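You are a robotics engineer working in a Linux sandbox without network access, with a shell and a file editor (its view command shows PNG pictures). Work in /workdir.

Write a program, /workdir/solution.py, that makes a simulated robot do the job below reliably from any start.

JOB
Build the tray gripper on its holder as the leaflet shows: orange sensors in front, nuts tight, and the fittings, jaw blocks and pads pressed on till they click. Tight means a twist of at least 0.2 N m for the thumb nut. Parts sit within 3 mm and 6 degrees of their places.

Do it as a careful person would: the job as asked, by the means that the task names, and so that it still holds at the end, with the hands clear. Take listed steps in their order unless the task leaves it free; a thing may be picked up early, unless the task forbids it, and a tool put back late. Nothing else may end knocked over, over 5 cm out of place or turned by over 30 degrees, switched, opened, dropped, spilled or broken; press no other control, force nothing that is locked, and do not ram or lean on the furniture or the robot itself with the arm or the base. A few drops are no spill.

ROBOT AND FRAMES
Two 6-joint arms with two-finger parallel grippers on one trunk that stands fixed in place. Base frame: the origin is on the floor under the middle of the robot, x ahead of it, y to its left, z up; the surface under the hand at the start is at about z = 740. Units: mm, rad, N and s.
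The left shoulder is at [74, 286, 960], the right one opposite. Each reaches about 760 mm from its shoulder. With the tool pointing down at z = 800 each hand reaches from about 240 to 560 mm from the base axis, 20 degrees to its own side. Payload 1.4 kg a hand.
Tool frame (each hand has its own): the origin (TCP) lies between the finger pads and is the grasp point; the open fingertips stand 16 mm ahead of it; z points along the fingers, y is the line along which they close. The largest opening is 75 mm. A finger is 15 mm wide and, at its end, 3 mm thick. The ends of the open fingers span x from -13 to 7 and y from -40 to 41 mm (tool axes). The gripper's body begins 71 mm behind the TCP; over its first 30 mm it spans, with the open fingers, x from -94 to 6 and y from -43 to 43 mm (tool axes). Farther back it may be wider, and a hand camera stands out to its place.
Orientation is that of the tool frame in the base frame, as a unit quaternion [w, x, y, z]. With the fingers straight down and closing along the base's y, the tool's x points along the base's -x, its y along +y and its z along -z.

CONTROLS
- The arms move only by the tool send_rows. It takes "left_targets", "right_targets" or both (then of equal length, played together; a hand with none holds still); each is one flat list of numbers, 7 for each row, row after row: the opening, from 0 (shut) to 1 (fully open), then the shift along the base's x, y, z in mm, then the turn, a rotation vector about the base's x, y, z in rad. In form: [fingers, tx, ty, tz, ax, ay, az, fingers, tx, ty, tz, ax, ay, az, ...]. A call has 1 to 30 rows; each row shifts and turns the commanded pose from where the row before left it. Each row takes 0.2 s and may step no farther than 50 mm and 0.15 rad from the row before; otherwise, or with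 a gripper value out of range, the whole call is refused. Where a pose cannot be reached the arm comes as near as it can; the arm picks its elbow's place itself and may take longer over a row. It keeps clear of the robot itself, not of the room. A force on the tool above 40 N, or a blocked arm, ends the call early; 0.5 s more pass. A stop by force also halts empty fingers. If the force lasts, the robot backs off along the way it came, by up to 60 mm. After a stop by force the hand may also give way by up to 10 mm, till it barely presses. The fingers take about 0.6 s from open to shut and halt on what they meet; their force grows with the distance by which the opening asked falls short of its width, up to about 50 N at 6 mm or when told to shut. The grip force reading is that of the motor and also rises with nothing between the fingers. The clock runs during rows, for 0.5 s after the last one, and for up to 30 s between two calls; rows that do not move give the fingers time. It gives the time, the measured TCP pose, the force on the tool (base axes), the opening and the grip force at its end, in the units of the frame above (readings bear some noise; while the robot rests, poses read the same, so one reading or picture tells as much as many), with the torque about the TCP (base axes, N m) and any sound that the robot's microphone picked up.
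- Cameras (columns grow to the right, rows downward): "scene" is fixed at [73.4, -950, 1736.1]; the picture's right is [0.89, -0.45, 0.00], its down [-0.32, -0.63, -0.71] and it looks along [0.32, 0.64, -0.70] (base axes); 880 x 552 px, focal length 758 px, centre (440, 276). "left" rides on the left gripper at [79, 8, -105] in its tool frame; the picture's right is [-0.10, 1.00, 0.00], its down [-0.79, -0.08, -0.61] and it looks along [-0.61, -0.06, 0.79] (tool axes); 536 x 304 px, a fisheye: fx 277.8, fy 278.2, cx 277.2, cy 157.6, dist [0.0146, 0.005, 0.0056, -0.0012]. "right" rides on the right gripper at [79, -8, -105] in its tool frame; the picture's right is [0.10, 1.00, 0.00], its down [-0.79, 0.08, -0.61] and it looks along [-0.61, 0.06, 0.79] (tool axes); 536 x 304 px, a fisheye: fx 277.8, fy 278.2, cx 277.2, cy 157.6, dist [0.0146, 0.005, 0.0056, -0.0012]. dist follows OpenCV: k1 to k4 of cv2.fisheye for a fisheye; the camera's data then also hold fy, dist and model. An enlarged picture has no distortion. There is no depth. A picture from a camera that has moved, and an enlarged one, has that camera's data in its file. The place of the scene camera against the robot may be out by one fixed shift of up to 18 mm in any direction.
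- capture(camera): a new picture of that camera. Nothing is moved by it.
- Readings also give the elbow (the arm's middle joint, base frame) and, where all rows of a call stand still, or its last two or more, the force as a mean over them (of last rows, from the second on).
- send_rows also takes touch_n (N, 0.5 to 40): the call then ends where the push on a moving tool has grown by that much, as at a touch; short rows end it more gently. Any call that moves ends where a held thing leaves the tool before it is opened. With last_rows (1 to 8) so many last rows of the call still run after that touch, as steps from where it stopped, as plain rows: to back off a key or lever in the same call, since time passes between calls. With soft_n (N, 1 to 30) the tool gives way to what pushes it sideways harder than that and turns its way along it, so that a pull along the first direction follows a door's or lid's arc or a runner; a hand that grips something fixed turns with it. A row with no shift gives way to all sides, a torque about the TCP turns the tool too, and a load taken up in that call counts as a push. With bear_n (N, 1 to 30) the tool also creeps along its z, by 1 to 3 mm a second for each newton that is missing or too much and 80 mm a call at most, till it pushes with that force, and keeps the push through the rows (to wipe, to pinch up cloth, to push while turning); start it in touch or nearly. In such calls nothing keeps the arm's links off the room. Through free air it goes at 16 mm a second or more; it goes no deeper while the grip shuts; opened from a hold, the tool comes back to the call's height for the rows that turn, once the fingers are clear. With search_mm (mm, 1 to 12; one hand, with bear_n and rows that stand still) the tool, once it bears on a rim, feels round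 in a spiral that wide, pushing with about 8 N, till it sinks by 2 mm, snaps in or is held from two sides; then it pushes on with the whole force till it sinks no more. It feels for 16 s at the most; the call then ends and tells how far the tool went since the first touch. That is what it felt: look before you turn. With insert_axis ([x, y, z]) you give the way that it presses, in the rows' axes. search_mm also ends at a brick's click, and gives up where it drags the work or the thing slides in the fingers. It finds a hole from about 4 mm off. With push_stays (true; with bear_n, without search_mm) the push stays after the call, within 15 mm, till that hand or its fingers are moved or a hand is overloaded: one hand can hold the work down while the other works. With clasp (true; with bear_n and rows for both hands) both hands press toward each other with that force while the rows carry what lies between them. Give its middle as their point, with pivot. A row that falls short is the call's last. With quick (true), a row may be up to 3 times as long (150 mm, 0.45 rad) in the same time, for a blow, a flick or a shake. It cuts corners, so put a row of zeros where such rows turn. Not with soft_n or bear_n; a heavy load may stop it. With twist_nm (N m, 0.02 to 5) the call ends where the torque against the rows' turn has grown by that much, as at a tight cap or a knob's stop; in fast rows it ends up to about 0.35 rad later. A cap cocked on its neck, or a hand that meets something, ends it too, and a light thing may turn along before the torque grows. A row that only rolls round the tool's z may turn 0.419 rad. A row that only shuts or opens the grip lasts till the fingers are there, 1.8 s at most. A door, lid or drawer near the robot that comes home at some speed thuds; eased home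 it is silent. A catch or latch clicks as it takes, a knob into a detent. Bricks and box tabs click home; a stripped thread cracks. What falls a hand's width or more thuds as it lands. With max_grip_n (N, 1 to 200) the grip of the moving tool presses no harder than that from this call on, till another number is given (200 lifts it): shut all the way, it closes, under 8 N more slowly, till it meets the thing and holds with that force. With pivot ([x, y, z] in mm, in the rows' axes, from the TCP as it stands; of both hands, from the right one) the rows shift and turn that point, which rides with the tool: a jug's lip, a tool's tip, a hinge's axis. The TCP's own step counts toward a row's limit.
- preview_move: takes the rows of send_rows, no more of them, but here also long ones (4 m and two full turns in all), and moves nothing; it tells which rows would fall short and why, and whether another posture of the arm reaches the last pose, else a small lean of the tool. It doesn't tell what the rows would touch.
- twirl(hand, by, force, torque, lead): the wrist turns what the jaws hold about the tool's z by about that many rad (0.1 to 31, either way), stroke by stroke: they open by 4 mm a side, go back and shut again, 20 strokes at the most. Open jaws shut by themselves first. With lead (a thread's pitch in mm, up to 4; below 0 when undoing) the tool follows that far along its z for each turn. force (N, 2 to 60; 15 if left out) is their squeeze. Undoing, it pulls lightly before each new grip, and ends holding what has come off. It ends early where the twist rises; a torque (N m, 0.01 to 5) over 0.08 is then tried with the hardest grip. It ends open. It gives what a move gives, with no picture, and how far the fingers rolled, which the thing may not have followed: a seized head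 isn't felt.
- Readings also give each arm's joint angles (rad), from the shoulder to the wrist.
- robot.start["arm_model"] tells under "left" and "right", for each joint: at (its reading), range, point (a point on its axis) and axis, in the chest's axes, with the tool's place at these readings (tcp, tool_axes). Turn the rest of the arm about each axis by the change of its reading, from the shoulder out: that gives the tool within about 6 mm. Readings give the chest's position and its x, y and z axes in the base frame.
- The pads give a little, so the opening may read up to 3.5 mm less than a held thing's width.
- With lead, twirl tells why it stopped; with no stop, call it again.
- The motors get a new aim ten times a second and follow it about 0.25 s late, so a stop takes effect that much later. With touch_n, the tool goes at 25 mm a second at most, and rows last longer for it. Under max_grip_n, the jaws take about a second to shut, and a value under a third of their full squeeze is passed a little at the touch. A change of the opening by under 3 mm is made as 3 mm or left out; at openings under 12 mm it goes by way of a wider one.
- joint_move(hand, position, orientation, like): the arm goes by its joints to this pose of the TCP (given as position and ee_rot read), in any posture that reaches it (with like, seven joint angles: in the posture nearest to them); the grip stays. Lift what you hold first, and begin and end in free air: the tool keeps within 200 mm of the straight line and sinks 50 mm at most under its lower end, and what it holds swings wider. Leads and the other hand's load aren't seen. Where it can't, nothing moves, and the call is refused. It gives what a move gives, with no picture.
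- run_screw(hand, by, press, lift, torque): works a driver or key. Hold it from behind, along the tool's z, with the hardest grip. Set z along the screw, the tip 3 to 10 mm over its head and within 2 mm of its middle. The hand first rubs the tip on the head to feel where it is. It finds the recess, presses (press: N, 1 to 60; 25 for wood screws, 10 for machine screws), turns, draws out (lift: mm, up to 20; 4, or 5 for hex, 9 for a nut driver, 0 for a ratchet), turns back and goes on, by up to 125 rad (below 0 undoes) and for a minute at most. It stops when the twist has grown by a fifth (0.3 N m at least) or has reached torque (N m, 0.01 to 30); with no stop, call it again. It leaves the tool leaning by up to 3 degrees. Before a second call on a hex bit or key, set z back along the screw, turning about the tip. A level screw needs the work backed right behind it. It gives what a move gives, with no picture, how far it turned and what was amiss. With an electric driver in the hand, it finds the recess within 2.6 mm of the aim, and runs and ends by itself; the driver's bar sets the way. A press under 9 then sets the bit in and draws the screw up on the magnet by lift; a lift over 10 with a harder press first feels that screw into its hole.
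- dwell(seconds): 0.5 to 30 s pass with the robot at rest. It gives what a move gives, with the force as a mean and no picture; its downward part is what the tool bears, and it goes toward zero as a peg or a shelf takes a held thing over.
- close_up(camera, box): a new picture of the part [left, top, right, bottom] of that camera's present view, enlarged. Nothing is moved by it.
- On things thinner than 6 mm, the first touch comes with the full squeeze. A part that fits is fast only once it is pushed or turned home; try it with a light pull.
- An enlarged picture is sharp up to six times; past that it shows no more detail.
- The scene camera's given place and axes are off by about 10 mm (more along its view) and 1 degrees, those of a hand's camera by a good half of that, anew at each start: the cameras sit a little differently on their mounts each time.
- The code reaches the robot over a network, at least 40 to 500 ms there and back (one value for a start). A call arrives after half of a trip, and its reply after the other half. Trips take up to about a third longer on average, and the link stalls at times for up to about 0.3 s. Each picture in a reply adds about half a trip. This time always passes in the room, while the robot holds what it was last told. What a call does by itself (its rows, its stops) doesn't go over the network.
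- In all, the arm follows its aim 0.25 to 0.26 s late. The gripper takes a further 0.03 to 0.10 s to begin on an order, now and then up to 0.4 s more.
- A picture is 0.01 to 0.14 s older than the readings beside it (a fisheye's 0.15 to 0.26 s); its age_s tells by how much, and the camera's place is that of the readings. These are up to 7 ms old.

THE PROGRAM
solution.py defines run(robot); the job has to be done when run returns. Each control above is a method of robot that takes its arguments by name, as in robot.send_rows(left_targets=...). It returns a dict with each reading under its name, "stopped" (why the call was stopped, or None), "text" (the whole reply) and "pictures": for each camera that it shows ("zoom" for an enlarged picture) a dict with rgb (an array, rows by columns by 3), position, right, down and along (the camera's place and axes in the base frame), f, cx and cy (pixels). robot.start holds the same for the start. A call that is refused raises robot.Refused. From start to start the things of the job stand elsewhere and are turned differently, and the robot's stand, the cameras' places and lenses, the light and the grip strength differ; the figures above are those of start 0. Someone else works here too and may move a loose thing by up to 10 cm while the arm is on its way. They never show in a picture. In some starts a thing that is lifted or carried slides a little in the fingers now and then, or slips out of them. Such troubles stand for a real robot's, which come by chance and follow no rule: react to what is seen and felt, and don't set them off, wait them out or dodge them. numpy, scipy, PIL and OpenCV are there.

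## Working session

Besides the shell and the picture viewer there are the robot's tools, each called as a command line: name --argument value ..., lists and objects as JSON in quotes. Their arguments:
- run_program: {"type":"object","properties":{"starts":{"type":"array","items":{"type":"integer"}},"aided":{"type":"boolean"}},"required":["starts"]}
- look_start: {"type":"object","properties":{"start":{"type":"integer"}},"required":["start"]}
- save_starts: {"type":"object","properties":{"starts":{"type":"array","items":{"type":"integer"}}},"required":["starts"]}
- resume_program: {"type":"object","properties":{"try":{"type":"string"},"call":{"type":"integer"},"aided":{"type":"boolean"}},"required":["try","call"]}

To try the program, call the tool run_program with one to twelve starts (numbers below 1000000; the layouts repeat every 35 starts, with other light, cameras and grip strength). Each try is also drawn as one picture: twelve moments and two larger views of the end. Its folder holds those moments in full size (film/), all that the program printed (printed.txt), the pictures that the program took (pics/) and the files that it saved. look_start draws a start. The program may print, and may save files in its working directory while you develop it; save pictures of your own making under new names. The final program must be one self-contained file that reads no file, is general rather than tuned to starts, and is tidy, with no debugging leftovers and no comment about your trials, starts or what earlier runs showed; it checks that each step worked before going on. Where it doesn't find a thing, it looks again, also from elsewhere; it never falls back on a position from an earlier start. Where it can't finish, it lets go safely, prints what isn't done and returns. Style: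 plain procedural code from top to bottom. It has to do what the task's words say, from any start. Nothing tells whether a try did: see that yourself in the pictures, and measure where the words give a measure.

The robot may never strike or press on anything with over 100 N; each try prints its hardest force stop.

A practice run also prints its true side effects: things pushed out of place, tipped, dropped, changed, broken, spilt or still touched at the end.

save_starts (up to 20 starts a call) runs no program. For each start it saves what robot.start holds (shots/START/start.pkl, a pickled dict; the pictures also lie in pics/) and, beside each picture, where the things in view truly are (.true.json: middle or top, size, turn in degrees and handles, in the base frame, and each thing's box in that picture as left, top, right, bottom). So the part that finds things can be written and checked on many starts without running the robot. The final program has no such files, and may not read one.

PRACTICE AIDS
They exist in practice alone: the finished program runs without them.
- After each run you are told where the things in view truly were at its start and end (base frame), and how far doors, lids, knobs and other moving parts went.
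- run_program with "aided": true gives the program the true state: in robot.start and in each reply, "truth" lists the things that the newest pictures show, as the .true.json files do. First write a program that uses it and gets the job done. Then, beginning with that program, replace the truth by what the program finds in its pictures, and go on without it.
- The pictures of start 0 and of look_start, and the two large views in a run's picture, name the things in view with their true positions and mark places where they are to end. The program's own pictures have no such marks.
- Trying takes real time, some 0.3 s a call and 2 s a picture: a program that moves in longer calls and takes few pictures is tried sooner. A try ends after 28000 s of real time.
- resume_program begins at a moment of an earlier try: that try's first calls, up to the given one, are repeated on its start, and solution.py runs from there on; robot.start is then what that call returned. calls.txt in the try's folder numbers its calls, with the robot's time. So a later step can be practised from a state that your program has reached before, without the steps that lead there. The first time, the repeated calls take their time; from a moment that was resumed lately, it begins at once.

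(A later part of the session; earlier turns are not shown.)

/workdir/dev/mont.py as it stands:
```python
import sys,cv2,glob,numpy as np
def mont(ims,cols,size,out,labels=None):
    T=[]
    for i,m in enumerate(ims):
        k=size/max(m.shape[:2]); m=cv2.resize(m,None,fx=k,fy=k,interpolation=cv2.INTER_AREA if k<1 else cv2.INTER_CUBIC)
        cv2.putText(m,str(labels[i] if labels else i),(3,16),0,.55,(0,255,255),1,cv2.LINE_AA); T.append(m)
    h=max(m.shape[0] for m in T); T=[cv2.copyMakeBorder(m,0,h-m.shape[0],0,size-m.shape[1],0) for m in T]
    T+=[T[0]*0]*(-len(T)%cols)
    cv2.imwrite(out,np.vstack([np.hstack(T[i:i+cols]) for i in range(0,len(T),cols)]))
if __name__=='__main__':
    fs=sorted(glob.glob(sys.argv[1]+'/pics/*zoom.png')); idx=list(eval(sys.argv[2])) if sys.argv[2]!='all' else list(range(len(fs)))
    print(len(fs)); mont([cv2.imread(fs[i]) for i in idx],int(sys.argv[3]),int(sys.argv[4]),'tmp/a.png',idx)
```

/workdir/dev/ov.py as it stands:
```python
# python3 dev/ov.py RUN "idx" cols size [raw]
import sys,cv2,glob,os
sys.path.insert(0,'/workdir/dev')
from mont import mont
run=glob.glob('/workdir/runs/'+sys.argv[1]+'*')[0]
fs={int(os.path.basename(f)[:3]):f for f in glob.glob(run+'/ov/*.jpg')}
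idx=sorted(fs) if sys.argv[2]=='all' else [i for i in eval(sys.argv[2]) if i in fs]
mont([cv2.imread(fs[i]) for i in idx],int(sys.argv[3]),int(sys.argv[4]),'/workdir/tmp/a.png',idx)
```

```bash
cd /workdir; cat src/80_work.py
```

```text
# ---------------------------------------------------------------------------------- taking and leaving parts

def still_there(pic, thing):
    """Takes in a close look at a part that is about to be gripped; looks for it anew if it is not as thought."""
    doubts = [play(thing, (4, 4, 1), 4)] if thing["on"] is None else [play(thing, 1, 1.5)]
    if observe(pic, thing, doubts + [play(thing, 3, 10)] * (thing["last"] is not None), edges=.5 if thing["on"] else .62 - world["lenience"]):
        return True
    thing["misses"] += 1
    if thing["on"] is None or thing["misses"] > 2:
        before = pose(thing)
        forget(thing)
        recognise(pic, [thing["kind"]])
        if not thing["known"]:
            find_fallen(pic, thing, [before])
    return False


def hold(arm, thing, leg):
    """Takes in that the fingers have shut on a part, which centres it and squares it to their faces."""
    attach(thing, arm, leg["spin"])
    A = adjoint(leg["grip"])
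    loosen(thing, A @ spread(np.zeros(3), (.25, 2, .25), (2.5, .6, 2.5)) @ A.T)
    B = adjoint(inverse(leg["grip"]))
    correct_relation(thing, arm, inverse(leg["grip"]), B.T @ np.diag([0, .15 ** -2, 0, (.3 * DEG) ** -2, 0, (.3 * DEG) ** -2]) @ B)
    arm.update(holds=thing, width=leg["width"], slack=min(leg["slack"], 1))
    loosen(thing, play(thing, 8 * length(leg["skew"]), np.abs(leg["skew"]) / 2 / DEG))


def back_off(arm):
    glide(arm, pose(arm) @ shift(-BACK_OFF * Z), rest=2)


def take(thing, leg):
    """Grips a part as planned and lifts it free. Tells whether the hand holds it."""
    arm, opening = leg["arm"], opening_for(leg["width"], leg["skew"])
    planned = pose(thing) @ leg["spin"] @ leg["grip"]
    if not travel(arm, planned @ shift(-BACK_OFF * Z), opening):
        return False
    pic = look_at(arm, np.vstack([corners_of(thing), pose(arm)[:3, 3]]), [thing])
    if not still_there(pic, thing) or thing["on"] is None and turn_over(pic, thing):
        return False
    tool = pose(thing) @ leg["spin"] @ leg["grip"]
    if length(tool[:3, 3] - planned[:3, 3]) > 2.5:
        if not np.isfinite(tool_costs(arm["name"], tool[None], opening, way_out_of(thing), bodies(but=[thing]), leg["slack"] + .5)[0]):
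            return False
        glide(arm, tool @ shift(-.8 * BACK_OFF * Z))
    if (glide(arm, tool @ shift(-2 * Z), 10)["stopped"]
            or not still_there(look_at(arm, np.vstack([corners_of(thing), pose(arm)[:3, 3]]), [thing]), thing)):
        back_off(arm)
        return False
    creep(arm, pose(thing) @ leg["spin"] @ leg["grip"], .8)
    if corners_of(thing)[:, 2].max() < TABLE + 9:
        push(arm, -5 * Z, 3, 1.5)
    way_out = way_out_of(thing)
    set_jaws(arm, 0)
    if not -4.5 < arm["gap"] - leg["width"] < 1.5 + 25 * length(leg["skew"]):
        set_jaws(arm, opening)
        back_off(arm)
        return False
    hold(arm, thing, leg)
    glide(arm, shift(way_out) @ pose(arm), 10, rest=0)
    return arm["holds"] is thing and check_load(arm, pose(arm)[:3, 3], arm)


def let_go(arm, on=None):
    """Opens the fingers, and backs off the part that they held."""
    thing, arm["holds"] = arm["holds"], None
    attach(thing, on)
    set_jaws(arm, opening_for(arm["width"]))
    back_off(arm)


def nudge(thing):
    """Pushes a part that cannot be gripped to a better place, where it then has to be found. Tells whether there is a way to try."""
    choice, before = plan_nudge(thing), middle(thing)
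    if choice is None:
        return False
    arm, tool, way = choice
    if travel(arm, shift(15 * Z) @ tool, 0) and still_there(look_at(arm, corners_of(thing), [thing]), thing):
        creep(arm, shift(middle(thing) - before) @ tool, 1.)
        push(arm, way, 12, 5)
        glide(arm, shift(15 * Z - 4 * unit(way)) @ pose(arm))
        forget(thing)
        thing["last"] += .7 * way
    return True


def tool_for(arm, T):
    """The tool frames that bring the held part to T."""
    return T @ inverse(relation(arm["holds"], arm)[0])


def leaving_costs(arm, places, way_out):
    """What it costs to leave the held part, as it now sits in the fingers, at these frames."""
    return tool_costs(arm["name"], tool_for(arm, places), opening_for(arm["width"]), way_out, bodies(but=[arm["holds"]]), arm["slack"] + 1)


def slips(arm):
    """The covariances of a short slide of the held part between the fingers, and of a long one downward."""
    A, down = adjoint(inverse(relation(arm["holds"], arm)[0])), np.r_[pose(arm)[2, :3] * [1, 0, 1], 0, 0, 0]
    short = spread(np.zeros(3), (2.5, .1, 2.5), (.3, 6, .3))
    return [A @ covariance @ A.T for covariance in (short, 2 * short + 100 * np.outer(down, down))]


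def check_load(arm, points, viewer, trusted=False):
    """Lets an arm's camera look at the held part and at these points near it. Tells whether the part showed."""
    thing, eye = arm["holds"], pose(viewer["camera"])[:3, 3]
    if thing is None or viewer is not arm and hidden(eye, corners_of(thing), bodies([thing]) + [(hand_shape(arm["gap"]), pose(arm))]).mean() > .8:
        return False
    pic = look_at(viewer, np.vstack([corners_of(thing), corners_of(thing) - 10 * Z, points]), least=70 if viewer is arm else 45)
    loosen(thing, slips(arm)[0] / 150)
    return observe(pic, thing, [] if trusted else slips(arm))


def set_down(arm, target):
    """Sets the held part down on the table at that frame. Tells whether it did."""
    thing = arm["holds"]
    if not (travel(arm, tool_for(arm, shift(30 * Z) @ target)) or arm["holds"] and travel(arm, tool_for(arm, shift(20 * Z) @ target))):
        return False
    check_load(arm, target[:3, 3], arm)
    if arm["holds"] is None or not np.isfinite(leaving_costs(arm, target[None], 20 * Z)[0]):
        return False
    glide(arm, tool_for(arm, shift(4 * Z) @ target), 10, rest=0)
    if arm["holds"]:
        push(arm, -9 * Z, 4, 2.5)
    if arm["holds"] is None:
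        return False
    let_go(arm)
    put(thing, None, resting(thing["kind"], target, *middle(thing)[:2]), np.eye(6))
    put(thing, None, pose(thing), play(thing, (2, 2, .3), (.3, .3, 2)))
    return True


def put_away(arm):
    """Sets the held part down wherever it can; if need be in any attitude, and from a little above. Tells whether the hand is empty."""
    thing = arm["holds"]
    kind, spots = thing["kind"], free_spots(thing)
    ways = LAYOVERS[kind] + [(rest, 12) for rest in KINDS[kind]["rests"]]
    ways += [(about(Y, tilt * DEG) @ relation(thing, arm)[0], 20) for tilt in (175, 155)]
    places = np.array([resting(kind, about(Z, yaw * DEG) @ rest, *spot) for rest, _ in ways for spot in spots for yaw in range(0, 360, 30)])
    spins = spins_of(kind)[::2 if KINDS[kind]["sides"] > 2 else 1]
    prices = np.repeat([price for _, price in ways], len(places) // len(ways) * len(spins)) + 0.
    places = (places[:, None] @ spins).reshape(-1, 4, 4)
    for height in (0, 0, 0, 6, 6, 14):
        costs = leaving_costs(arm, shift(height * Z) @ places, 30 * Z) + prices
        best = costs.argmin()
        if np.isfinite(costs[best]) and set_down(arm, shift(height * Z) @ places[best]) or arm["holds"] is None:
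            break
        prices += 4 * (length(places[:, :2, 3] - places[best, :2, 3]) < 60)
    return arm["holds"] is None


# ---------------------------------------------------------------------------------- putting parts in

def mouth_of(step):
    """Points round the place at which a part enters its seat."""
    return apply(seat_of(step), np.array([[-12, -12, 0], [12, 12, 0]]) + KINDS[step["kind"]]["travel"] * Z)


def height_over(step, thing):
    """How far a part still has to go into its seat."""
    return (inverse(seat_of(step)) @ pose(thing))[2, 3]


def clicked(step):
    return step["kind"] in CLICKING and world["clicks"] > step["clicks"]


def bring(arm, step):
    """Takes the held part to its seat and looks at both from two sides. Gives the spin that it is to go in with, or None."""
    spins = spins_of(step["kind"], True)
    for _ in range(2):
        if arm["holds"] is None:
            return None
        turned = angle_between(pose(arm["holds"]), seat_of(step) @ spins)
        costs = leaving_costs(arm, seat_of(step) @ spins, way_to(step)) + .3 * turned
        if not np.isfinite(costs.min()):
            return None
        place = seat_of(step) @ spins[costs.argmin()]
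        beyond = next((b for b in (26, 19) if np.isfinite(leaving_costs(arm, place[None], way_to(step, b))[0])), 12)
        if not travel(arm, tool_for(arm, shift(way_to(step, beyond)) @ place)):
            return None
        seen = check_load(arm, mouth_of(step), arm)
        if ((check_load(arm, mouth_of(step), other_arm(arm), seen) or seen)
                and np.isfinite(leaving_costs(arm, (seat_of(step) @ spins[costs.argmin()])[None], way_to(step))[0])):
            return spins[costs.argmin()]
    return None


def aim(arm, step, spin):
    """Sets the held part close before the mouth of its seat, and takes its bearings there."""
    thing, depth = arm["holds"], KINDS[step["kind"]]["travel"]
    if height_over(step, thing) < depth + 14 or miss(arm, tool_for(arm, seat_of(step) @ shift(height_over(step, thing) * Z) @ spin))[0] > 4:
        glide(arm, tool_for(arm, shift(way_to(step, 10)) @ seat_of(step) @ spin))
    if arm["holds"]:
        glide(arm, tool_for(arm, shift(way_to(step, 3.5)) @ seat_of(step) @ spin))
        check_load(arm, mouth_of(step), arm)


def push_in(arm, step, force):
    """Pushes the held part along its seat's axis. Gives how far it still has to go."""
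    thing = arm["holds"]
    if thing is None:
        return np.inf
    push(arm, -seat_of(step)[:3, 2] * (height_over(step, thing) + 4 + 1.2 * force), force, 3 if force < 10 else 4.5)
    shake(arm, 0, force / 20)
    return height_over(step, thing)


def lean_in(arm, step, force, ahead=0., wiggle=0.):
    """Presses the held part along its seat's axis. Gives how far it still has to go."""
    if arm["holds"]:
        lean(arm, -force * seat_of(step)[:3, 2], pose(arm["holds"])[:3, 3], ahead, wiggle)
    return height_over(step, arm["holds"]) if arm["holds"] else np.inf


def find_mouth(arm, step, spin):
    """Tries the held part at the mouth of its seat and then round it. Tells whether it went in."""
    depth = KINDS[step["kind"]]["travel"]
    for aside in [0 * X, 0 * X, *(1.7 * about(Z, np.r_[0, 2, 4, 1, 3, 5] * np.pi / 3)[:, :3, 0])]:
        if arm["holds"] and height_over(step, arm["holds"]) < depth + .5:
            glide(arm, shift(way_to(step, 3 - height_over(step, arm["holds"]))) @ pose(arm), rest=0)
        if arm["holds"] is None:
            return False
        creep(arm, tool_for(arm, seat_of(step) @ shift(aside + (depth + 2) * Z) @ spin), .6, relation(arm["holds"], arm)[0][:3, 3])
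        if lean_in(arm, step, 6, 4, 4) < depth - 3.2:
            return True
    return False


def slide_in(arm, step):
    """Slides the held part into its seat as far as it goes lightly, and eases it where it sticks. Tells whether it got there."""
    deep_enough, stalls = KINDS[step["kind"]].get("resists", 0) + 1.8, 0
    height = push_in(arm, step, 6)
    while arm["holds"] and height > deep_enough and stalls < 3 and not clicked(step):
        if stalls == 1:
            send(arm, rest=2, bear_n=9, search_mm=8, insert_axis=(-seat_of(step)[:3, 2]).tolist())
        else:
            lean_in(arm, step, 10 + 2 * stalls, wiggle=3)
        before, height = height, push_in(arm, step, 6)
        stalls += height > before - 2
    return arm["holds"] is not None and (height <= deep_enough or clicked(step))


def look_at_seat(arm, thing, step, views=0):
    """Looks at a part that is on its seat; if need be also with the other camera, and from more places. Tells whether it showed."""
    doubts = [spread(np.zeros(3), (.8, .8, high), 3) for high in (4, KINDS[step["kind"]]["travel"] / 2)]
    doubts, been = [without_spin(step["kind"], doubt) for doubt in doubts], [pose(arm["camera"])[:3, 3]]
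    for i in range(2 + views):
        viewer = (arm, other_arm(arm))[i] if i < 2 else go_and_see(corners_of(thing), been, [thing])
        if viewer and observe(look_at(viewer, corners_of(thing), [thing], 70 if i == 0 else 45), thing, doubts[:1 + (i > 1)]):
            return True
    return False


def find_on_seat(arm, thing, step, spin=np.eye(4)):
    """Looks how a part that was let go sits on its seat, and forgets its place if it is not there. Tells whether it is."""
    depth = np.clip(height_over(step, thing), 0, KINDS[step["kind"]].get("thread", 0))
    sigma = spread(np.zeros(3), (.25, .25, .5), KINDS[step["kind"]].get("play", (1, 1, .6)))
    put(thing, step["on"], step["seat"] @ shift(depth * Z) @ spin, without_spin(step["kind"], sigma))
    if not (look_at_seat(arm, thing, step, 3) or clicked(step)):
        forget(thing)
    elif step["kind"] != "nut":
        attach(thing, step["on"], inverse(spin))
    return thing["known"]


def nut_strokes(thing, step):
    """The best arm to turn a nut with, and the tool's frames in the seat's from the start to the end of a stroke."""
    grips, costs = grips_of("nut"), station_costs(thing, seat_of(step), 8 * Z, True)
    totals = np.cumsum([np.roll(costs, k, axis=-1) for k in range(14)], axis=0)
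    counts = np.arange(14)[:, None, None, None]
    costs = totals / (counts + 1) + grips["costs"][:, None] + 50 / (counts + 1e-3)
    count, hand, grip, first = np.unravel_index(costs[2:].argmin(), costs[2:].shape)
    if not np.isfinite(costs[2:].min()):
        return None, None
    angles = (first - np.linspace(0, count + 2, 2 * count + 5)) * 15 * DEG
    return world[HANDS[hand]], about(Z, angles) @ grips["frames"][grip]


def nut_readings(arm, step, tools, height):
    return [reading_for(arm, seat_of(step) @ shift(height * Z) @ T) for T in tools]


def run_down(arm, step, tools, height, press):
    """Turns a nut down by quick strokes, by up to two turns and not all the way."""
    gain = (len(tools) - 1) * 7.5 / 360 * PITCH
    tools = tools[np.linspace(0, len(tools) - 1, (len(tools) + 1) // 3 + 1).round().astype(int)]
    for _ in range(int(np.clip(height - .4, gain, 2.2 * PITCH) / gain + 1e-6)):
        turning = [arm["read"]] + nut_readings(arm, step, tools[1:], height - press)
        height -= gain
        send(arm, turning + turning[-1:] * 2 + nut_readings(arm, step, tools[-2::-1], height), shut=range(len(turning) + 1), quick=True)


def twist_home(arm, step, tools, height):
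    """Turns a nut on by slow strokes. Tells whether it resisted twice in a row."""
    opening, stops = arm["opening"] * 75, 0
    for _ in range(int(100 / len(tools)) + 2):
        set_jaws(arm, 0)
        stopped = send(arm, nut_readings(arm, step, tools[1::1], height), twist_nm=.3 + .1 * (stops > 0))["stopped"]
        stops = stops + 1 if stopped and "torque" in stopped else 0
        set_jaws(arm, opening)
        here = np.argmin([miss(arm, seat_of(step) @ T)[1] for T in tools])
        height = max(height - here * 7.5 / 360 * PITCH, 0)
        send(arm, nut_readings(arm, step, [*tools[here:0:-2], tools[0]], height), quick=True)
        if stops == 2:
            return True
    return False


def tighten(thing, step):
    """Screws down a nut that is on its stud. Tells whether it is tight."""
    arm, tools = nut_strokes(thing, step)
    if arm is None or not travel(arm, seat_of(step) @ shift(height_over(step, thing) * Z) @ tools[0] @ shift(-BACK_OFF * Z), 39):
        return False
    before, tight = np.inf, False
    for _ in range(10):
        loosen(thing, spread(np.zeros(3), (.1, .1, 1), (.2, .2, 15)))
        if not look_at_seat(arm, thing, step):
            break
        height = height_over(step, thing)
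        if tight and height < .7:
            back_off(arm)
            return True
        creep(arm, seat_of(step) @ shift(height * Z) @ tools[0], 1.5)
        if height > 1:
            run_down(arm, step, tools, height, 2 * (height > 4 and not .3 < before - height < 4))
        tight, before = height <= 1 and twist_home(arm, step, tools, height), height
    back_off(arm)
    return False


def press_on_top(thing, step, forces):
    """Presses on a part that is on its seat with the shut fingertips, ever harder till it clicks."""
    axis, top = seat_of(step)[:3, 2], SHAPES[step["kind"]]["high"][2]
    tools = fingertip_frames((top + 4) * Z)
    costs = np.array([tool_costs(hand, pose(thing) @ tools, 0., 12 * axis, bodies(but=[thing]), 1) + 6 * (1 + tools[:, 2, 2]) for hand in HANDS])
    hand, best = np.unravel_index(costs.argmin(), costs.shape)
    arm = world[HANDS[hand]]
    if not np.isfinite(costs.min()) or not travel(arm, shift(12 * axis) @ pose(thing) @ tools[best], 0):
        return
    observe(look_at(arm, corners_of(thing), [thing]), thing)
    creep(arm, pose(thing) @ tools[best], 1.)
    push(arm, -(height_over(step, thing) + 12) * axis, 5)
    for force in forces:
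        if not clicked(step):
            lean(arm, -force * axis, apply(pose(thing), top * Z))
    glide(arm, shift(25 * axis) @ pose(thing) @ tools[best], rest=2)
    find_on_seat(arm, thing, step)


def straighten(arm, step):
    """Sets a plate upright in its slot, by the pad that the hand has pressed onto it."""
    pad, plate, upright = arm["holds"], step["on"], pose(things("holder")[0]) @ step["place"]
    foot, tall = pose(plate)[:3, 3], step["seat"][2, 3]
    tilt = about(upright[:3, 0], (inverse(upright) @ pose(pad))[1, 3] / tall)
    creep(arm, shift(foot) @ tilt @ shift(-foot) @ pose(arm), .6)
    loosen(plate, spread(np.zeros(3), 0, (3, 0, 0)))
    if arm["holds"]:
        aside = relation(pad, plate)[0][:3, 3] * Y
        correct_relation(pad, plate, shift(-aside) @ relation(pad, plate)[0], np.diag([0, 10., 0, 0, 0, 0]))


def install(arm, step):
    """Puts the held part into its seat and lets go. Tells whether it is there."""
    thing, tip, step["clicks"] = arm["holds"], relation(arm["holds"], arm)[0][:3, 3], world["clicks"]
    for _ in range(3):
        spin = bring(arm, step) if arm["holds"] else None
        if spin is None:
            break
        aim(arm, step, spin)
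        find_mouth(arm, step, spin)
        if slide_in(arm, step):
            for force in PRESSES if step["kind"] in CLICKING else ():
                if not clicked(step):
                    lean_in(arm, step, force)
            if arm["holds"] and step["kind"] == "pad":
                straighten(arm, step)
            if arm["holds"]:
                let_go(arm, step["on"])
                return find_on_seat(arm, thing, step, spin)
        if arm["holds"]:
            glide(arm, shift(way_to(step, 14 - height_over(step, thing))) @ pose(arm), 8)
    if arm["holds"] or length(apply(pose(arm), tip) - mouth_of(step).mean(0)) > 20 + KINDS[step["kind"]]["travel"]:
        return False
    set_jaws(arm, opening_for(arm["width"]))
    back_off(arm)
    put(thing, step["on"], step["seat"] @ shift(KINDS[step["kind"]].get("thread", 0) * Z), np.eye(6))
    return find_on_seat(arm, thing, step)


def make_fast(thing, step):
    """Tightens a nut, or presses on a part that is not yet home. Tells whether all is well with the part."""
    if step["kind"] == "nut":
        return tighten(thing, step) or thing["known"] and tighten(thing, step)
    for tries in range(3):
        if clicked(step) if step["kind"] in CLICKING else thing["known"] and height_over(step, thing) < 2.1:
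            return True
        if tries < 2 and thing["known"] and height_over(step, thing) < KINDS[step["kind"]]["travel"] - 2:
            press_on_top(thing, step, PRESSES[1:] if step["kind"] in CLICKING else PRESSES[:1])
    return False
```

```bash
cd /workdir; cat dev/hook.py | head -150; cat dev/lg.sh; ls runs | tail -8
```

```text
# ---- dev hook
import os,pickle,time,json,traceback,sys
NAMES={'adapter plate':'adapter','gripper head':'head','dowel pin':'dowel','finger plate':'plate','lock pin':'pin','tray sensor':'sensor','rubber buffer':'buffer','thumb nut':'nut','air fitting':'fitting','jaw block':'jaw','finger pad':'pad'}
np.set_printoptions(precision=2,suppress=True,linewidth=200)
D=dict(calls=0,t0=time.time(),pic=None,key=None,truth={},clock=0,depth=0,n=0)
_log=open('log.txt','w',buffering=1)
def L(*a): print(f"{time.time()-D['t0']:6.1f} c{D['calls']}"+' '*(1+D['depth']),*a,file=_log)
def _key(r): return 'k%.1f_%d_%d'%(r['clock'],sum(r['left_position'])*10,sum(r['right_position'])*10)
def _nearest(r):
    import glob
    fs=sorted(glob.glob('/workdir/snaps/k*.pkl'),key=os.path.getmtime)[::-1];best=None
    for f in fs:
        c,a,b=map(float,os.path.basename(f)[1:-4].split('_'))
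        if abs(a-sum(r['left_position'])*10)<60 and abs(b-sum(r['right_position'])*10)<60:
            w=pickle.load(open(f,'rb'));d=sum(length(w[h]['read'][:3,3]-r[h+'_position']) for h in HANDS)+abs(c-r['clock'])/100
            if best is None or d<best[0]: best=(d,f,w)
    L('RESUME',best[:2]);return best[2]
def overlay(pic,rgb):
    im=cv2.convertScaleAbs(np.asarray(rgb)[...,::-1].copy(),alpha=1.25)
    for t in things()+[pic['arm']]:
        body=pic['hand'] if t['kind']=='hand' else SHAPES[t['kind']]
        C=relation(t,pic['arm']['camera'])[0]
        if not inside(pic,project(pic,apply(C,body['edges'][::3,:3]))).any(): continue
        p,d,_=in_view(pic,body,C,bodies(but=[t]))
        col=(0,0,255) if t.get('seen')==pic['no'] else (0,255,255)
        for a in project(pic,apply(C,p)): cv2.circle(im,tuple(int(v) for v in a*16),14,col,-1,cv2.LINE_AA,4)
    return im
def flush():
    if D['pic'] is not None:
        pic,rgb,n=D['pic'];D['pic']=None;os.makedirs('ov',exist_ok=True)
        cv2.imwrite('ov/%03d.jpg'%n,overlay(pic,rgb),[1,88])
def desc(T): return f"{T[:3,3].round(1)} yaw{np.arctan2(T[1,0],T[0,0])/DEG:.1f} tilt{np.arccos(np.clip(T[2,2],-1,1))/DEG:.1f}"
class Rob:
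    def __init__(s,r): s.r=r;s.start=r.start;s.Refused=r.Refused
    def __getattr__(s,name):
        def f(**k):
            flush();r=D['via'](s.r,name,k) if 'via' in D else getattr(s.r,name)(**k);D['calls']+=1
            if 'pictures' in r and r['pictures']: D['shown']=r.get('truth')
            for t in r.get('truth') or []: D['truth'].setdefault(NAMES.get(t['name'],t['name']),{})[tuple(t.get('centre',()))]=t
            D['last']=r
            if 'clock' in r:
                D['key']=_key(r);D['keycall']=D['calls'];D['clock']=r['clock']
                h=k.get('hand') or ('left' if 'left_targets' in k else 'right');rows=np.reshape(k.get(h+'_targets',np.zeros(7)),(-1,7))
                opt={a:(np.round(b,2).tolist() if isinstance(b,list) else b) for a,b in k.items() if 'targets' not in a}
                known=('left','right','clock','chest','stopped','text','pictures','truth')
                extra={a:b for a,b in r.items() if not a.startswith(known)}
                L(name[:5],h[0],f"n{len(rows)} o{rows[0,0]*75:.0f}",rows[:,1:4].sum(0).round(1),opt or '','->',f"t{r['clock']:.1f}",r[h+'_position'],'F',r[h+'_force'],'T',r[h+'_torque'],'gap',r[h+'_finger_gap'],r[h+'_gripper_force'],(r['stopped'] or '').replace('; the commanded pose is now the measured one',' [reset]').replace("the force on the tool changed by as much as was asked; the commanded pose now lies on the row's line, as far along as the tool got",'TOUCH').replace('stopped in ','').replace(' (right hand)','').replace(' (left hand)',''),extra or '')
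                tx=[l for l in r['text'].split('\n') if l.strip() and not l.startswith(('left','right','clock','chest','stopped'))]
                tx+=[l for l in r['text'].split('\n') if 'since the first' in l and l not in tx]
                if tx: L('   TEXT',' | '.join(tx)[:700])
            elif 'heard' in r['text']: L('   TEXT',r['text'][:300])
            return r
        return f
_rp=read_picture
def read_picture(arm,data):
    flush();pic=_rp(arm,data);D['n']+=1;D['pic']=(pic,data['rgb'],D['n']);pic['no']=world['pictures'];L('PIC',D['n'],arm['name'][0],'fish' if 'dist' in pic else 'zoom f%.0f'%pic['f'][0])
    if os.path.exists('/workdir/dev/KEEP'):
        os.makedirs('st',exist_ok=True);pickle.dump((_state(),arm['name'],{**{k:v for k,v in data.items() if k!='rgb'},'truth':D.get('shown')},cv2.imencode('.png',np.asarray(data['rgb']))[1]),open('st/%03d.pkl'%D['n'],'wb'))
    return pic
_tf=try_fit
def try_fit(pic,thing,*extra):
    f=_tf(pic,thing,*extra)
    if f:
        C=relation(thing,pic['arm']['camera'])[0];m=SHAPES[thing['kind']]['middle'];d=pose(pic['arm']['camera'])[:3,:3]@(apply(f['C'],m)-apply(C,m))
        L('   fit',thing['kind'],('wide' if extra[0]==thing['at'] else 'wobble') if extra else '',f"n{f['count']} e{f['edges']:.2f} c{f['colours']:.2f} s{f['surprise']:.1f} r{f['reach']:.0f}",d.round(1),f"{length(turn_vector(C[:3,:3].T@f['C'][:3,:3]))/DEG:.1f}deg")
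    return f
def _state():
    w={k:v for k,v in world.items() if k not in('robot','grips')};w['P']=w['P'].copy();return w
def _short(a):
    if isinstance(a,dict): return a.get('name') or a.get('kind') or ('leg' if 'grip' in a else 'pic')
    if isinstance(a,np.ndarray): return desc(a) if a.shape==(4,4) else a.round(2) if a.size<7 else 'arr'
    return round(a,2) if isinstance(a,float) else a if isinstance(a,(int,str,bool,type(None),np.bool_)) else type(a).__name__
def trace(name,snap=False,after=None):
    g=globals()
    if name not in g: return
    f=g[name]
    def w(*a,**k):
        if snap and D['key']:
            os.makedirs('/workdir/snaps',exist_ok=True);pickle.dump(_state(),open(f"/workdir/snaps/{D['key']}.pkl",'wb'));L('SNAP call',D['keycall'])
        L('>',name,*[_short(x) for x in a]);D['depth']+=1
        try: r=f(*a,**k)
        finally: D['depth']-=1
        L('<',name,_short(r),after(r,*a) if after else '');return r
    g[name]=w
trace('settle',after=lambda r,p,t,f:f"{desc(pose(t))} mid {middle(t).round(1)} n{f['count']} e{f['edges']:.2f} c{f['colours']:.2f} sc{f['scale']:.2f}")
for _n in('survey','travel','take','set_down','install','tighten','twist_home','put_away','slide_in','find_mouth','bring','press_on_top','check_load','go_and_see','make_fast','nudge','straighten','inspect_for'): trace(_n)
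trace('find_fallen',after=lambda r,p,t,s:f"{desc(pose(t))} mid {middle(t).round(1)} on {t['on'] and t['on']['kind']}" if r else '')
trace('push_in',after=lambda r,arm,step,f:desc(inverse(seat_of(step))@pose(arm['holds'])) if arm['holds'] else '')
trace('lean_in',after=lambda r,arm,step,*f:desc(inverse(seat_of(step))@pose(arm['holds'])) if arm['holds'] else '')
trace('find_on_seat',after=lambda r,arm,t,step,*a:desc(inverse(seat_of(step))@pose(t)))
trace('forget')
trace('look_at_seat',after=lambda r,arm,t,step,*d:desc(inverse(seat_of(step))@pose(t)))
trace('fit_part',True)
def tdesc(T): return f"t{np.degrees(np.arccos(np.clip(-T[2,2],-1,1)))*(1 if T[2,0]<=0.01 else -1):.0f}s{np.degrees(np.arcsin(np.clip(abs(T[2,1]),0,1))):.0f}"
def _leg(t,r): return f"{middle(t).round()} cost{r['cost']:.1f} {r['arm']['name']} w{r['width']} sl{r['slack']} sk{length(r['skew'])/DEG*(1 if r['skew'][2] else -1)+0:.0f} {tdesc(pose(t)@r['spin']@r['grip'])}>{tdesc(r['target']@r['grip'])} "+('final' if r['final'] else desc(r['target']))
trace('next_leg',after=lambda r,*a:_leg(*r) if r else '')
def report():
    for t in things():
        tr=D['truth'].get(t['kind']);m=middle(t)
        if tr:
            c=min(tr,key=lambda c:length(m-c));L('TRUTH',t['kind'],desc(pose(t)),'err',(m-c).round(1),'true',c,tr[c].get('yaw'),tr[c].get('tilt'))
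        else: L('EST',t['kind'],desc(pose(t)))
    L('missing',missing());print('missing',missing())
def main(): build();finish()
def run(robot):
    rob=Rob(robot)
    try:
        if robot.start.get('clock',0)>0:
            world.clear();world.update(_nearest(robot.start),robot=rob,grips={});note(robot.start);D['key']=_key(robot.start);D['keycall']=0
        else: begin(rob)
        main()
    except Exception: L(traceback.format_exc());print(traceback.format_exc()[-900:])
    flush();report();print('real %.0f s, clock %.0f, calls %d, pics %d'%(time.time()-D['t0'],D['clock'],D['calls'],D['n']))
#!/bin/bash
# dev/lg.sh RUN [from-call to-call]  : compact log
f=$(ls -d /workdir/runs/$1*|head -1)/log.txt
awk -v a=${2:-0} -v b=${3:-99999} '{c=substr($2,2)+0; if(c>=a&&c<=b)print}' $f | grep -v -E "TRUTH|EST |travel True|> travel|> plan|> settle" | sed 's/ \+/ /g; s/\[ /[/g' | cut -c1-${W:-240}
021_start0
021_start1
021_start7
021_start8
022_start10
022_start12
022_start14
022_start19
```

```bash
cd /workdir; python3 dev/sm.py 022_start14 | tail -6 | cut -c1-900; W=200 dev/lg.sh 022_start14 1225 1300 | head -120
```

```text
plate c922 p308: [r t36s2>t36s0] ***DROP FORGET(plate c933) !travel(c933) !bring(c933) !install(c933) GO_AND_SEE - GO_AND_SEE GO_AND_SEE - GO_AND_SEE FALLEN [r t25s3>t45s0 LAY] !set_down(c962) PUT_AWAY [l t47s0>t-63s0] FORGET(plate c972) FALLEN !take(c972) [l t27s0>t-63s0] L11.1 p-0.2 @[-0.1 0. -0.3] y-0.0 t0.3  319s
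pin c997 p337: [r t-15s15>t0s0] ***DROP FORGET(pin c1010) !travel(c1010) !bring(c1010) !install(c1010) GO_AND_SEE FOUND [r t45s0>t60s45] !check_load(c1027) L17.4 p0.17 @[0. -0.1 0.2] y0.0 t1.3  96s
pin c1037 p349: [r t-1s0>t45s45] !bring(c1046) !install(c1046) PUT_AWAY ***DROP FORGET(pin c1048) !travel(c1048) !set_down(c1048) GO_AND_SEE FOUND [r t0s0>t45s45] !check_load(c1064) L10.4 p-0.3 @[-0. 0. -0.1] y0.0 t0.5  91s
pad c1076 p360: [r t18s0>t18s3] ***DROP FORGET(pad c1087) !travel(c1087) !bring(c1087) !install(c1087) GO_AND_SEE FOUND [r t45s0>t-45s0 LAY] !take(c1093) [r t45s0>t-45s0 LAY] [l t-27s0>t63s2] L2.7 p1.85 L0.48 L-0.6 L-1.4 <snap> L-6.5 @[-0.1 0.1 -0.1] y0.3 t1.3  199s
pad c1146 p378: [r t45s0>t45s0] ***DROP FORGET(pad c1158) !travel(c1158) !bring(c1158) !install(c1158) GO_AND_SEE - GO_AND_SEE FOUND [r t18s0>t18s0 sl1 LAY] [l t36s0>t36s0] L10.1 L9.48 L9.94 L10.3 L10.5 L10.1 L9.99 L9.35 !find_mouth(c1234) p10.5 L10.3 p10.3 FEEL p11.8 L10.3 p12.3 !slide_in(c1243) L10.0 L10.0 L10.1 L10.3 L9.91 L10.3 L9.82 L10.2 !find_mouth(c1287) p10.0 L10.4 p10.3 FEEL p10.0 L9.7 p10.8 !slide_in(c1296) L10.0 L9.91 L10.7 L10.1 L10.6 L10.3 L9.94 L10.3 !find_mouth(c1339) p10.7 L9.98 p10.6 FEEL p9.89 L9.66 p9.79 !slide_in(c1348) !install(c1349) PUT_AWAY [l t36s0>t36s0] L10.5 L11.0 L10.1 L9.91 L9.8 L10.4 L10.6 L9.36 !find_mouth(c1406) p11.4 L9.78 p10.6 FEEL p9.93 L9.64 p10.8 !slide_in(c1415) L11.7 L10.6 L10.3 L10.8 L10.1 L10.7 L10.7 L10.0 !find_mouth(c1454) p10.5 L10.2 p10.2 FEEL p9.49 L9.89 p11.6 !slide_in(c1463) L11.5 L10.4 L10.1 L11.0 L10.4 L10.1 L10.7 L10.6 !find_mouth(c15
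 missing [] 6481.6s
3947.0 c1225 send_ l n2 o0 [5.4 -2.1 8.7] -> t2267.2 [525.5, 28.6, 964.1] F [-2.4, 1.1, -0.8] T [0.01, -0.08, 0.0] gap 15.1 54.3 
3947.0 c1225 < lean_in 10.1 [1.3 2. 10.1] yaw-0.2 tilt0.5
3949.4 c1226 send_ l n1 o0 [0. -0. 2.9] -> t2268.1 [524.9, 28.8, 966.6] F [-1.1, 1.5, 0.1] T [0.01, 0.0, 0.02] gap 15.1 54.5 
3951.9 c1227 send_ l n2 o0 [-2.6 -2.3 -0.7] -> t2269.1 [522.1, 26.4, 964.6] F [1.7, -1.1, 1.0] T [0.01, -0.02, -0.01] gap 15.1 54.9 
3954.2 c1228 send_ l n2 o0 [-0. -0.5 1.4] -> t2270.2 [521.9, 25.8, 967.0] F [2.4, -0.8, 0.7] T [0.02, 0.03, -0.03] gap 15.1 55.4 
3954.2 c1228 > lean_in left pad 6 4 4
3963.2 c1229 send_ l n14 o0 [-5.7 2.2 -11.4] -> t2273.7 [521.8, 27.2, 963.0] F [-1.5, 1.6, 4.2] T [0.01, 0.09, -0.02] gap 15.1 55.4 
3966.6 c1230 send_ l n2 o0 [5.6 -0.8 7.4] -> t2274.8 [522.5, 27.1, 964.0] F [-2.2, 2.7, -0.2] T [0.0, 0.05, 0.0] gap 15.1 55.6 
3966.6 c1230 < lean_in 9.99 [-0.9 1.4 10. ] yaw0.1 tilt0.8
3969.7 c1231 send_ l n1 o0 [0. -0. 3.] -> t2275.8 [522.3, 27.4, 965.4] F [-1.9, 1.4, -1.0] T [0.02, -0.06, -0.01] gap 15.1 55.0 
3971.2 c1232 send_ l n2 o0 [2.2 -3. 0.5] -> t2276.9 [524.7, 24.3, 966.3] F [-1.8, 1.2, -0.6] T [-0.01, -0.03, 0.0] gap 15.1 54.8 
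3971.2 c1232 > lean_in left pad 6 4 4
3981.0 c1233 send_ l n14 o0 [-5.7 2.2 -11.4] -> t2280.4 [524.2, 24.8, 962.5] F [-2.1, 0.8, 5.1] T [0.03, 0.09, 0.04] gap 15.1 55.4 
3984.5 c1234 send_ l n2 o0 [5.2 -1.7 7.6] -> t2281.4 [524.4, 24.3, 963.7] F [-2.3, 1.4, 1.3] T [0.0, 0.06, 0.0] gap 15.1 54.9 
3984.5 c1234 < lean_in 9.35 [0.8 -1.6 9.4] yaw0.1 tilt0.2
3984.5 c1234 < find_mouth False 
3984.5 c1234 > slide_in left pad
3984.5 c1234 > push_in left pad 6
3988.7 c1235 send_ l n7 o0 [-0.1 0.1 -20.6] {'touch_n': 6} -> t2282.7 [524.4, 24.7, 964.9] F [-1.0, 1.6, 0.1] T [-0.02, 0.03, 0.01] gap 15.1 55.2 row 3: TOUCH 
3988.7 c1235 < push_in 10.54 [0.8 -1.2 10.5] yaw0.1 tilt0.6
3988.7 c1235 > lean_in left pad 10
3997.9 c1236 send_ l n13 o0 [-9.6 3.8 -12.4] -> t2285.9 [522.7, 24.7, 962.4] F [-1.0, 0.9, 5.0] T [-0.01, 0.11, 0.02] gap 15.1 54.8 
4002.5 c1237 send_ l n3 o0 [7.9 -3.8 9.9] -> t2287.2 [524.4, 24.5, 964.3] F [2.3, -1.3, 3.5] T [-0.01, 0.06, 0.01] gap 15.1 55.0 
4002.5 c1237 < lean_in 10.37 [0.6 -1.7 10.4] yaw-0.4 tilt0.1
4002.5 c1237 > push_in left pad 6
4007.1 c1238 send_ l n8 o0 [-0.1 0.1 -21.6] {'touch_n': 6} -> t2288.5 [523.0, 24.5, 964.3] F [-1.0, 1.2, -1.0] T [-0.01, -0.01, -0.01] gap 15.1 54.8 row 3: TOUCH 
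4007.2 c1238 < push_in 10.34 [-0.7 -1.3 10.3] yaw-0.4 tilt0.4
4062.5 c1239 send_ l n2 o0 [0. 0. 0.] {'bear_n': 9, 'search_mm': 8, 'insert_axis': [-0.0, 0.0, -1.0]} -> t2305.7 [520.7, 16.3, 963.6] F [2.1, 0.4, 6.0] T [0.07, 0.1, -0.05] gap 15.1 55.0 {'the left to
4062.5 c1239 TEXT the left tool went since the first touch: [-0.6, -5.3, 0.6]
4062.5 c1239 > push_in left pad 6
4065.2 c1240 send_ l n7 o0 [-0.1 0.1 -20.9] {'touch_n': 6} -> t2307.1 [522.9, 16.7, 965.5] F [-1.1, 2.2, -0.7] T [-0.01, -0.03, 0.0] gap 15.1 54.9 row 3: TOUCH 
4065.2 c1240 < push_in 11.8 [0.6 -9.2 11.8] yaw0.3 tilt3.9
4065.2 c1240 > lean_in left pad int64
4072.8 c1241 send_ l n14 o0 [-14.4 5.8 -18.7] -> t2310.5 [520.8, 17.7, 961.7] F [-2.3, 0.1, 11.3] T [0.1, 0.22, 0.01] gap 15.1 55.0 
4076.4 c1242 send_ l n4 o0 [12.3 -4.8 14.9] -> t2312.0 [522.2, 17.0, 963.6] F [-2.5, 1.8, 1.8] T [0.04, 0.1, 0.0] gap 15.1 55.3 
4076.4 c1242 < lean_in 10.31 [-0.3 -8.7 10.3] yaw0.2 tilt3.3
4076.4 c1242 > push_in left pad 6
4079.1 c1243 send_ l n8 o0 [-0.1 0.1 -21.5] {'touch_n': 6} -> t2313.2 [521.6, 17.4, 966.0] F [-1.4, 2.2, -1.1] T [0.03, 0.0, -0.01] gap 15.1 55.2 row 3: TOUCH 
4079.1 c1243 < push_in 12.3 [-0.8 -8.3 12.3] yaw0.2 tilt3.4
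4079.1 c1243 < slide_in False 
4080.7 c1244 send_ l n3 o0 [0.1 -0.1 11.7] -> t2314.5 [518.4, 18.2, 975.4] F [-0.5, 0.3, -0.2] T [0.0, 0.01, 0.02] gap 15.1 54.9 
4080.7 c1244 > bring left pad
4082.4 c1245 send_ l n4 o0 [5.3 7.6 14.6] -> t2316.0 [524.0, 24.9, 989.8] F [-0.5, -1.1, 0.4] T [-0.02, 0.06, 0.02] gap 15.1 55.4 
4082.4 c1245 > check_load left [[514.81 4.05 944.22]
4084.0 c1246 PIC 398 l zoom f985
4084.0 c1246 fit pad n57 e0.98 c0.63 s2.0 r3 [0.2 0. -0.1] 0.6deg
4084.0 c1246 < check_load True 
4084.0 c1246 > check_load left [[514.81 4.05 944.22]
4085.8 c1247 PIC 399 r zoom f1373
4085.9 c1247 fit plate n110 e0.39 c1.00 s6.4 r1 [0.2 -0.3 -0.3] 0.3deg
4085.9 c1247 fit plate wobble n110 e0.85 c1.00 s1.9 r20 [2.3 -1.1 -0.4] 1.0deg
4085.9 c1247 fit jaw n22 e0.55 c1.00 s2.3 r1 [0.1 0.9 0.4] 0.2deg
4085.9 c1247 fit pad n44 e0.25 c1.00 s3.2 r2 [0.2 0.1 1.3] 0.5deg
4086.0 c1247 fit sensor n56 e0.32 c1.00 s8.5 r3 [-1.3 0.5 0.6] 0.5deg
4086.0 c1247 fit sensor n66 e0.55 c0.72 s9.7 r1 [-1.2 0.7 0.6] 1.0deg
4086.0 c1247 fit buffer n60 e0.63 c0.94 s7.9 r1 [0. 1.3 0.2] 0.1deg
4086.0 c1247 fit pad n66 e0.94 c1.00 s8.2 r4 [-1.4 2.3 -0. ] 0.8deg
4086.0 c1247 < check_load True 
4086.0 c1247 < bring [0. 0. 0.] yaw0.0 tilt0.0 
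4088.2 c1248 send_ l n3 o0 [1.1 -0.1 -23. ] -> t2318.3 [524.5, 24.5, 966.2] F [1.3, -0.5, 0.6] T [-0.05, 0.02, 0.0] gap 15.1 55.0 
4088.2 c1248 > check_load left [[514.93 3.92 944.19]
4089.6 c1249 PIC 400 l zoom f985
4089.7 c1249 fit buffer n27 e0.89 c0.61 s2.4 r6 [0.3 1.6 -0.1] 0.1deg
4089.7 c1249 fit pad n57 e0.95 c0.59 s1.0 r4 [0.3 0. -0.1] 0.3deg
4089.7 c1249 < check_load True 
4089.7 c1249 > find_mouth left pad [0. 0. 0.] yaw0.0 tilt0.0
4091.2 c1250 send_ l n2 o0 [0.7 1.9 -0.6] -> t2319.8 [525.4, 26.3, 965.5] F [1.4, -1.0, 0.7] T [0.0, -0.01, -0.02] gap 15.1 54.9 
4092.4 c1251 send_ l n2 o0 [-0.3 0.2 0.5] -> t2320.9 [525.4, 26.4, 966.7] F [2.1, -1.0, 0.2] T [0.02, 0.02, 0.02] gap 15.1 54.6 
4092.4 c1251 > lean_in left pad 6 4 4
4100.6 c1252 send_ l n14 o0 [-5.8 2.3 -11.6] -> t2324.4 [525.1, 27.3, 962.9] F [-2.5, 1.4, 4.2] T [0.0, 0.12, 0.01] gap 15.1 54.9 
4103.0 c1253 send_ l n2 o0 [5.5 -1.4 7.8] -> t2325.5 [526.0, 27.7, 964.1] F [-2.6, 1.6, 0.0] T [-0.03, 0.01, 0.06] gap 15.1 54.7 
4103.0 c1253 < lean_in 10.0 [1.3 1. 10. ] yaw-0.4 tilt0.8
4104.8 c1254 send_ l n1 o0 [0. -0. 3.] -> t2326.3 [524.8, 27.7, 966.4] F [-1.2, 0.7, 0.1] T [0.0, -0.04, 0.01] gap 15.1 55.1 
4106.6 c1255 send_ l n2 o0 [0.1 -0.8 -0.4] -> t2327.4 [525.2, 26.7, 966.7] F [-0.9, 0.7, -0.2] T [0.01, 0.0, -0.03] gap 15.1 55.1 
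4107.9 c1256 send_ l n2 o0 [-0.4 -0.4 -0.7] -> t2328.5 [524.8, 27.2, 966.4] F [0.3, -0.6, -0.5] T [0.01, 0.01, 0.0] gap 15.1 55.0 
4107.9 c1256 > lean_in left pad 6 4 4
4116.0 c1257 send_ l n15 o0 [-5.8 2.2 -11.5] -> t2332.2 [525.1, 26.9, 962.6] F [-1.6, 1.1, 5.9] T [-0.02, 0.16, 0.0] gap 15.1 55.0 
4119.1 c1258 send_ l n3 o0 [6.1 -2.5 7.7] -> t2333.4 [526.2, 27.4, 963.7] F [-2.8, 0.7, -0.8] T [-0.02, 0.02, 0.02] gap 15.1 54.7 
4119.1 c1258 < lean_in 10.01 [1.4 0.9 10. ] yaw0.2 tilt0.2
4120.8 c1259 send_ l n1 o0 [0. -0. 3.] -> t2334.3 [526.0, 27.1, 965.0] F [-0.9, -0.2, -0.8] T [-0.03, -0.02, 0.02] gap 15.1 55.2 
4122.8 c1260 send_ l n2 o0 [0.4 -0.4 0.5] -> t2335.4 [525.8, 26.1, 964.4] F [0.5, -0.1, 1.0] T [-0.01, 0.02, 0.01] gap 15.1 55.5 
4125.7 c1261 send_ l n2 o0 [0.5 0.3 1. ] -> t2336.5 [526.6, 26.1, 966.7] F [0.6, 0.1, -0.6] T [-0.03, 0.0, -0.03] gap 15.1 55.3 
4125.7 c1261 > lean_in left pad 6 4 4
4134.7 c1262 send_ l n14 o0 [-5.8 2.2 -11.5] -> t2339.9 [525.4, 26.0, 962.7] F [-1.6, 0.8, 4.9] T [0.03, 0.12, -0.01] gap 15.1 54.8 
4138.4 c1263 send_ l n2 o0 [4.6 -2.3 7.5] -> t2341.0 [525.7, 25.5, 964.2] F [2.0, -0.5, 0.7] T [0.0, 0.06, 0.02] gap 15.1 54.7 
4138.4 c1263 < lean_in 10.11 [1.1 -1. 10.1] yaw-0.2 tilt0.2
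4140.7 c1264 send_ l n1 o0 [0. -0. 2.9] -> t2341.9 [525.4, 26.5, 965.5] F [-0.4, 0.9, -0.1] T [0.0, 0.0, 0.01] gap 15.1 54.6 
4141.9 c1265 send_ l n2 o0 [-1.6 1.4 0.3] -> t2343.0 [523.7, 27.6, 965.4] F [2.6, -2.2, 0.2] T [0.02, 0.03, -0.03] gap 15.1 55.0 
4143.0 c1266 send_ l n2 o0 [-0. -0.1 0.6] -> t2344.0 [523.0, 28.1, 965.0] F [-2.8, 0.7, -1.1] T [-0.01, -0.01, 0.02] gap 15.1 54.8 
4143.0 c1266 > lean_in left pad 6 4 4
4152.3 c1267 send_ l n14 o0 [-5.8 2.3 -11.5] -> t2347.5 [523.3, 28.4, 962.7] F [-2.3, 0.5, 5.2] T [0.01, 0.14, -0.02] gap 15.1 55.2 
4155.7 c1268 send_ l n2 o0 [6.1 -2. 9.2] -> t2348.6 [523.9, 28.2, 964.3] F [0.0, 0.4, -0.5] T [-0.01, 0.0, 0.03] gap 15.1 55.1 
4155.7 c1268 < lean_in 10.31 [-0.2 2.2 10.3] yaw0.3 tilt0.7
4157.3 c1269 send_ l n1 o0 [0. -0. 2.7] -> t2349.5 [523.9, 27.3, 966.4] F [-1.7, 0.5, -0.8] T [0.01, -0.01, -0.01] gap 15.1 55.4 
4158.7 c1270 send_ l n2 o0 [-0.4 -2.8 -0.5] -> t2350.6 [523.6, 25.3, 966.7] F [-1.1, 1.5, -0.6] T [0.02, -0.01, 0.0] gap 15.1 54.6 
4159.9 c1271 send_ l n2 o0 [-0.2 -0.7 -0.8] -> t2351.6 [523.2, 24.6, 965.6] F [-1.6, 0.7, -0.1] T [0.0, 0.01, 0.03] gap 15.1 54.6 
4159.9 c1271 > lean_in left pad 6 4 4
4171.2 c1272 send_ l n14 o0 [-5.8 2.3 -11.5] -> t2355.1 [523.9, 25.4, 962.3] F [-2.1, 1.4, 7.6] T [0.02, 0.15, -0.02] gap 15.1 55.4 
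4174.7 c1273 send_ l n2 o0 [6.5 -1.5 8.2] -> t2356.2 [524.6, 25.9, 963.8] F [-2.9, 2.1, 0.5] T [-0.03, 0.01, 0.0] gap 15.1 55.5 
4174.7 c1273 < lean_in 9.91 [0.3 -0. 9.9] yaw0.1 tilt0.6
4176.8 c1274 send_ l n1 o0 [0. -0. 3.1] -> t2357.1 [524.5, 25.8, 965.2] F [-1.0, 0.6, -0.6] T [0.05, -0.02, -0.04] gap 15.1 55.0 
4178.8 c1275 send_ l n2 o0 [0.5 1.3 0.4] -> t2358.1 [524.4, 26.9, 964.5] F [0.5, -0.5, 2.6] T [-0.01, 0.03, 0.0] gap 15.1 54.8 
4181.0 c1276 send_ l n2 o0 [1.1 1.1 1.7] -> t2359.2 [525.6, 27.7, 966.0] F [-0.3, -0.3, -1.5] T [0.0, 0.0, -0.02] gap 15.1 54.7 
4181.0 c1276 > lean_in left pad 6 4 4
4190.1 c1277 send_ l n14 o0 [-5.8 2.2 -11.5] -> t2362.7 [525.1, 27.3, 962.6] F [-1.0, -0.3, 4.2] T [-0.04, 0.08, -0.03] gap 15.1 54.6 
4192.9 c1278 send_ l n2 o0 [5.3 -2.6 8.1] -> t2363.8 [525.6, 27.8, 964.1] F [-1.2, 1.1, -0.7] T [0.02, -0.03, 0.0] gap 15.1 55.2 
4192.9 c1278 < lean_in 10.33 [0.9 1.2 10.3] yaw-0.0 tilt0.5
4194.9 c1279 send_ l n1 o0 [0. -0. 2.7] -> t2364.6 [524.8, 28.0, 965.4] F [0.7, 0.8, -0.4] T [-0.03, 0.0, 0.01] gap 15.1 55.2 
4197.6 c1280 send_ l n2 o0 [-2. -1.5 0.3] -> t2365.8 [522.8, 25.8, 966.3] F [3.0, -1.3, 0.7] T [0.04, 0.01, -0.01] gap 15.1 54.3 
4197.6 c1280 > lean_in left pad 6 4 4
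4206.2 c1281 send_ l n14 o0 [-5.8 2.3 -11.5] -> t2369.3 [523.5, 27.7, 962.9] F [-1.4, 0.8, 4.2] T [-0.03, 0.12, -0.02] gap 15.1 55.5 
4209.0 c1282 send_ l n2 o0 [6.5 -0.4 8.1] -> t2370.3 [524.1, 27.6, 963.9] F [-2.1, 0.0, -1.0] T [-0.02, 0.01, 0.01] gap 15.1 54.9 
4209.0 c1282 < lean_in 9.82 [0.1 1.6 9.8] yaw0.0 tilt0.7
4211.1 c1283 send_ l n1 o0 [0. -0. 3.2] -> t2371.2 [524.5, 27.6, 966.7] F [-2.2, 1.9, -0.1] T [0.02, -0.01, -0.02] gap 15.1 55.2 
4212.8 c1284 send_ l n2 o0 [0.5 -3.1 -0.8] -> t2372.3 [524.9, 25.0, 966.7] F [-0.9, 1.4, -0.5] T [-0.02, -0.03, 0.0] gap 15.1 54.8 
4214.0 c1285 send_ l n2 o0 [0. -0.5 -0.7] -> t2373.4 [524.5, 24.0, 965.4] F [-0.5, -0.2, -1.3] T [-0.01, -0.01, -0.02] gap 15.1 55.3 
4214.0 c1285 > lean_in left pad 6 4 4
4223.3 c1286 send_ l n14 o0 [-5.8 2.2 -11.5] -> t2376.9 [524.5, 24.9, 962.4] F [-1.2, 1.8, 5.3] T [-0.02, 0.18, 0.04] gap 15.1 54.8 
4226.1 c1287 send_ l n2 o0 [5.8 -1.3 8.5] -> t2377.9 [525.7, 25.3, 964.0] F [-0.7, 0.7, -0.8] T [-0.03, -0.03, 0.01] gap 15.1 55.0 
4226.1 c1287 < lean_in 10.24 [1.3 -0.7 10.2] yaw0.3 tilt0.6
```

```bash
cd /workdir; grep -E "PIC|> take|> set_down|turn_over|> bring" runs/022_start14/log.txt | awk '{c=substr($2,2)+0; if(c>=1146&&c<=1250)print}' | cut -c1-80; python3 dev/ov.py 022_start14 "[379,380,381,389,390,391,392,393,394,395,398,399]" 4 400
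```

```text
3705.1 c1146      PIC 378 r zoom f1547
3705.5 c1146   > take pad leg
3713.5 c1149    PIC 379 r zoom f978
3716.4 c1151    PIC 380 r zoom f998
3722.9 c1156     PIC 381 r zoom f987
3723.0 c1156    > bring right pad
3734.6 c1160   PIC 382 r fish
3736.7 c1161   PIC 383 r zoom f1236
3738.6 c1162   PIC 384 r zoom f1192
3755.8 c1163    PIC 385 r zoom f1272
3775.1 c1165   PIC 386 r fish
3777.0 c1166   PIC 387 r zoom f1077
3778.5 c1166   > take pad leg
3787.4 c1169    PIC 388 r zoom f994
3791.4 c1171    PIC 389 r zoom f1017
3798.1 c1175     PIC 390 r zoom f1014
3798.2 c1175   > set_down right [416.  72. 740.] yaw-160.0 tilt0.0
3816.6 c1178     PIC 391 r zoom f1015
3822.4 c1182   > take pad leg
3831.0 c1185    PIC 392 l zoom f966
3834.8 c1188    PIC 393 l zoom f992
3841.5 c1193     PIC 394 l zoom f984
3841.6 c1193    > bring left pad
3849.0 c1195      PIC 395 l zoom f984
3850.7 c1196      PIC 396 r zoom f1374
3855.2 c1198     PIC 397 l zoom f985
4080.7 c1244    > bring left pad
4084.0 c1246      PIC 398 l zoom f985
4085.8 c1247      PIC 399 r zoom f1373
4089.6 c1249     PIC 400 l zoom f985
```

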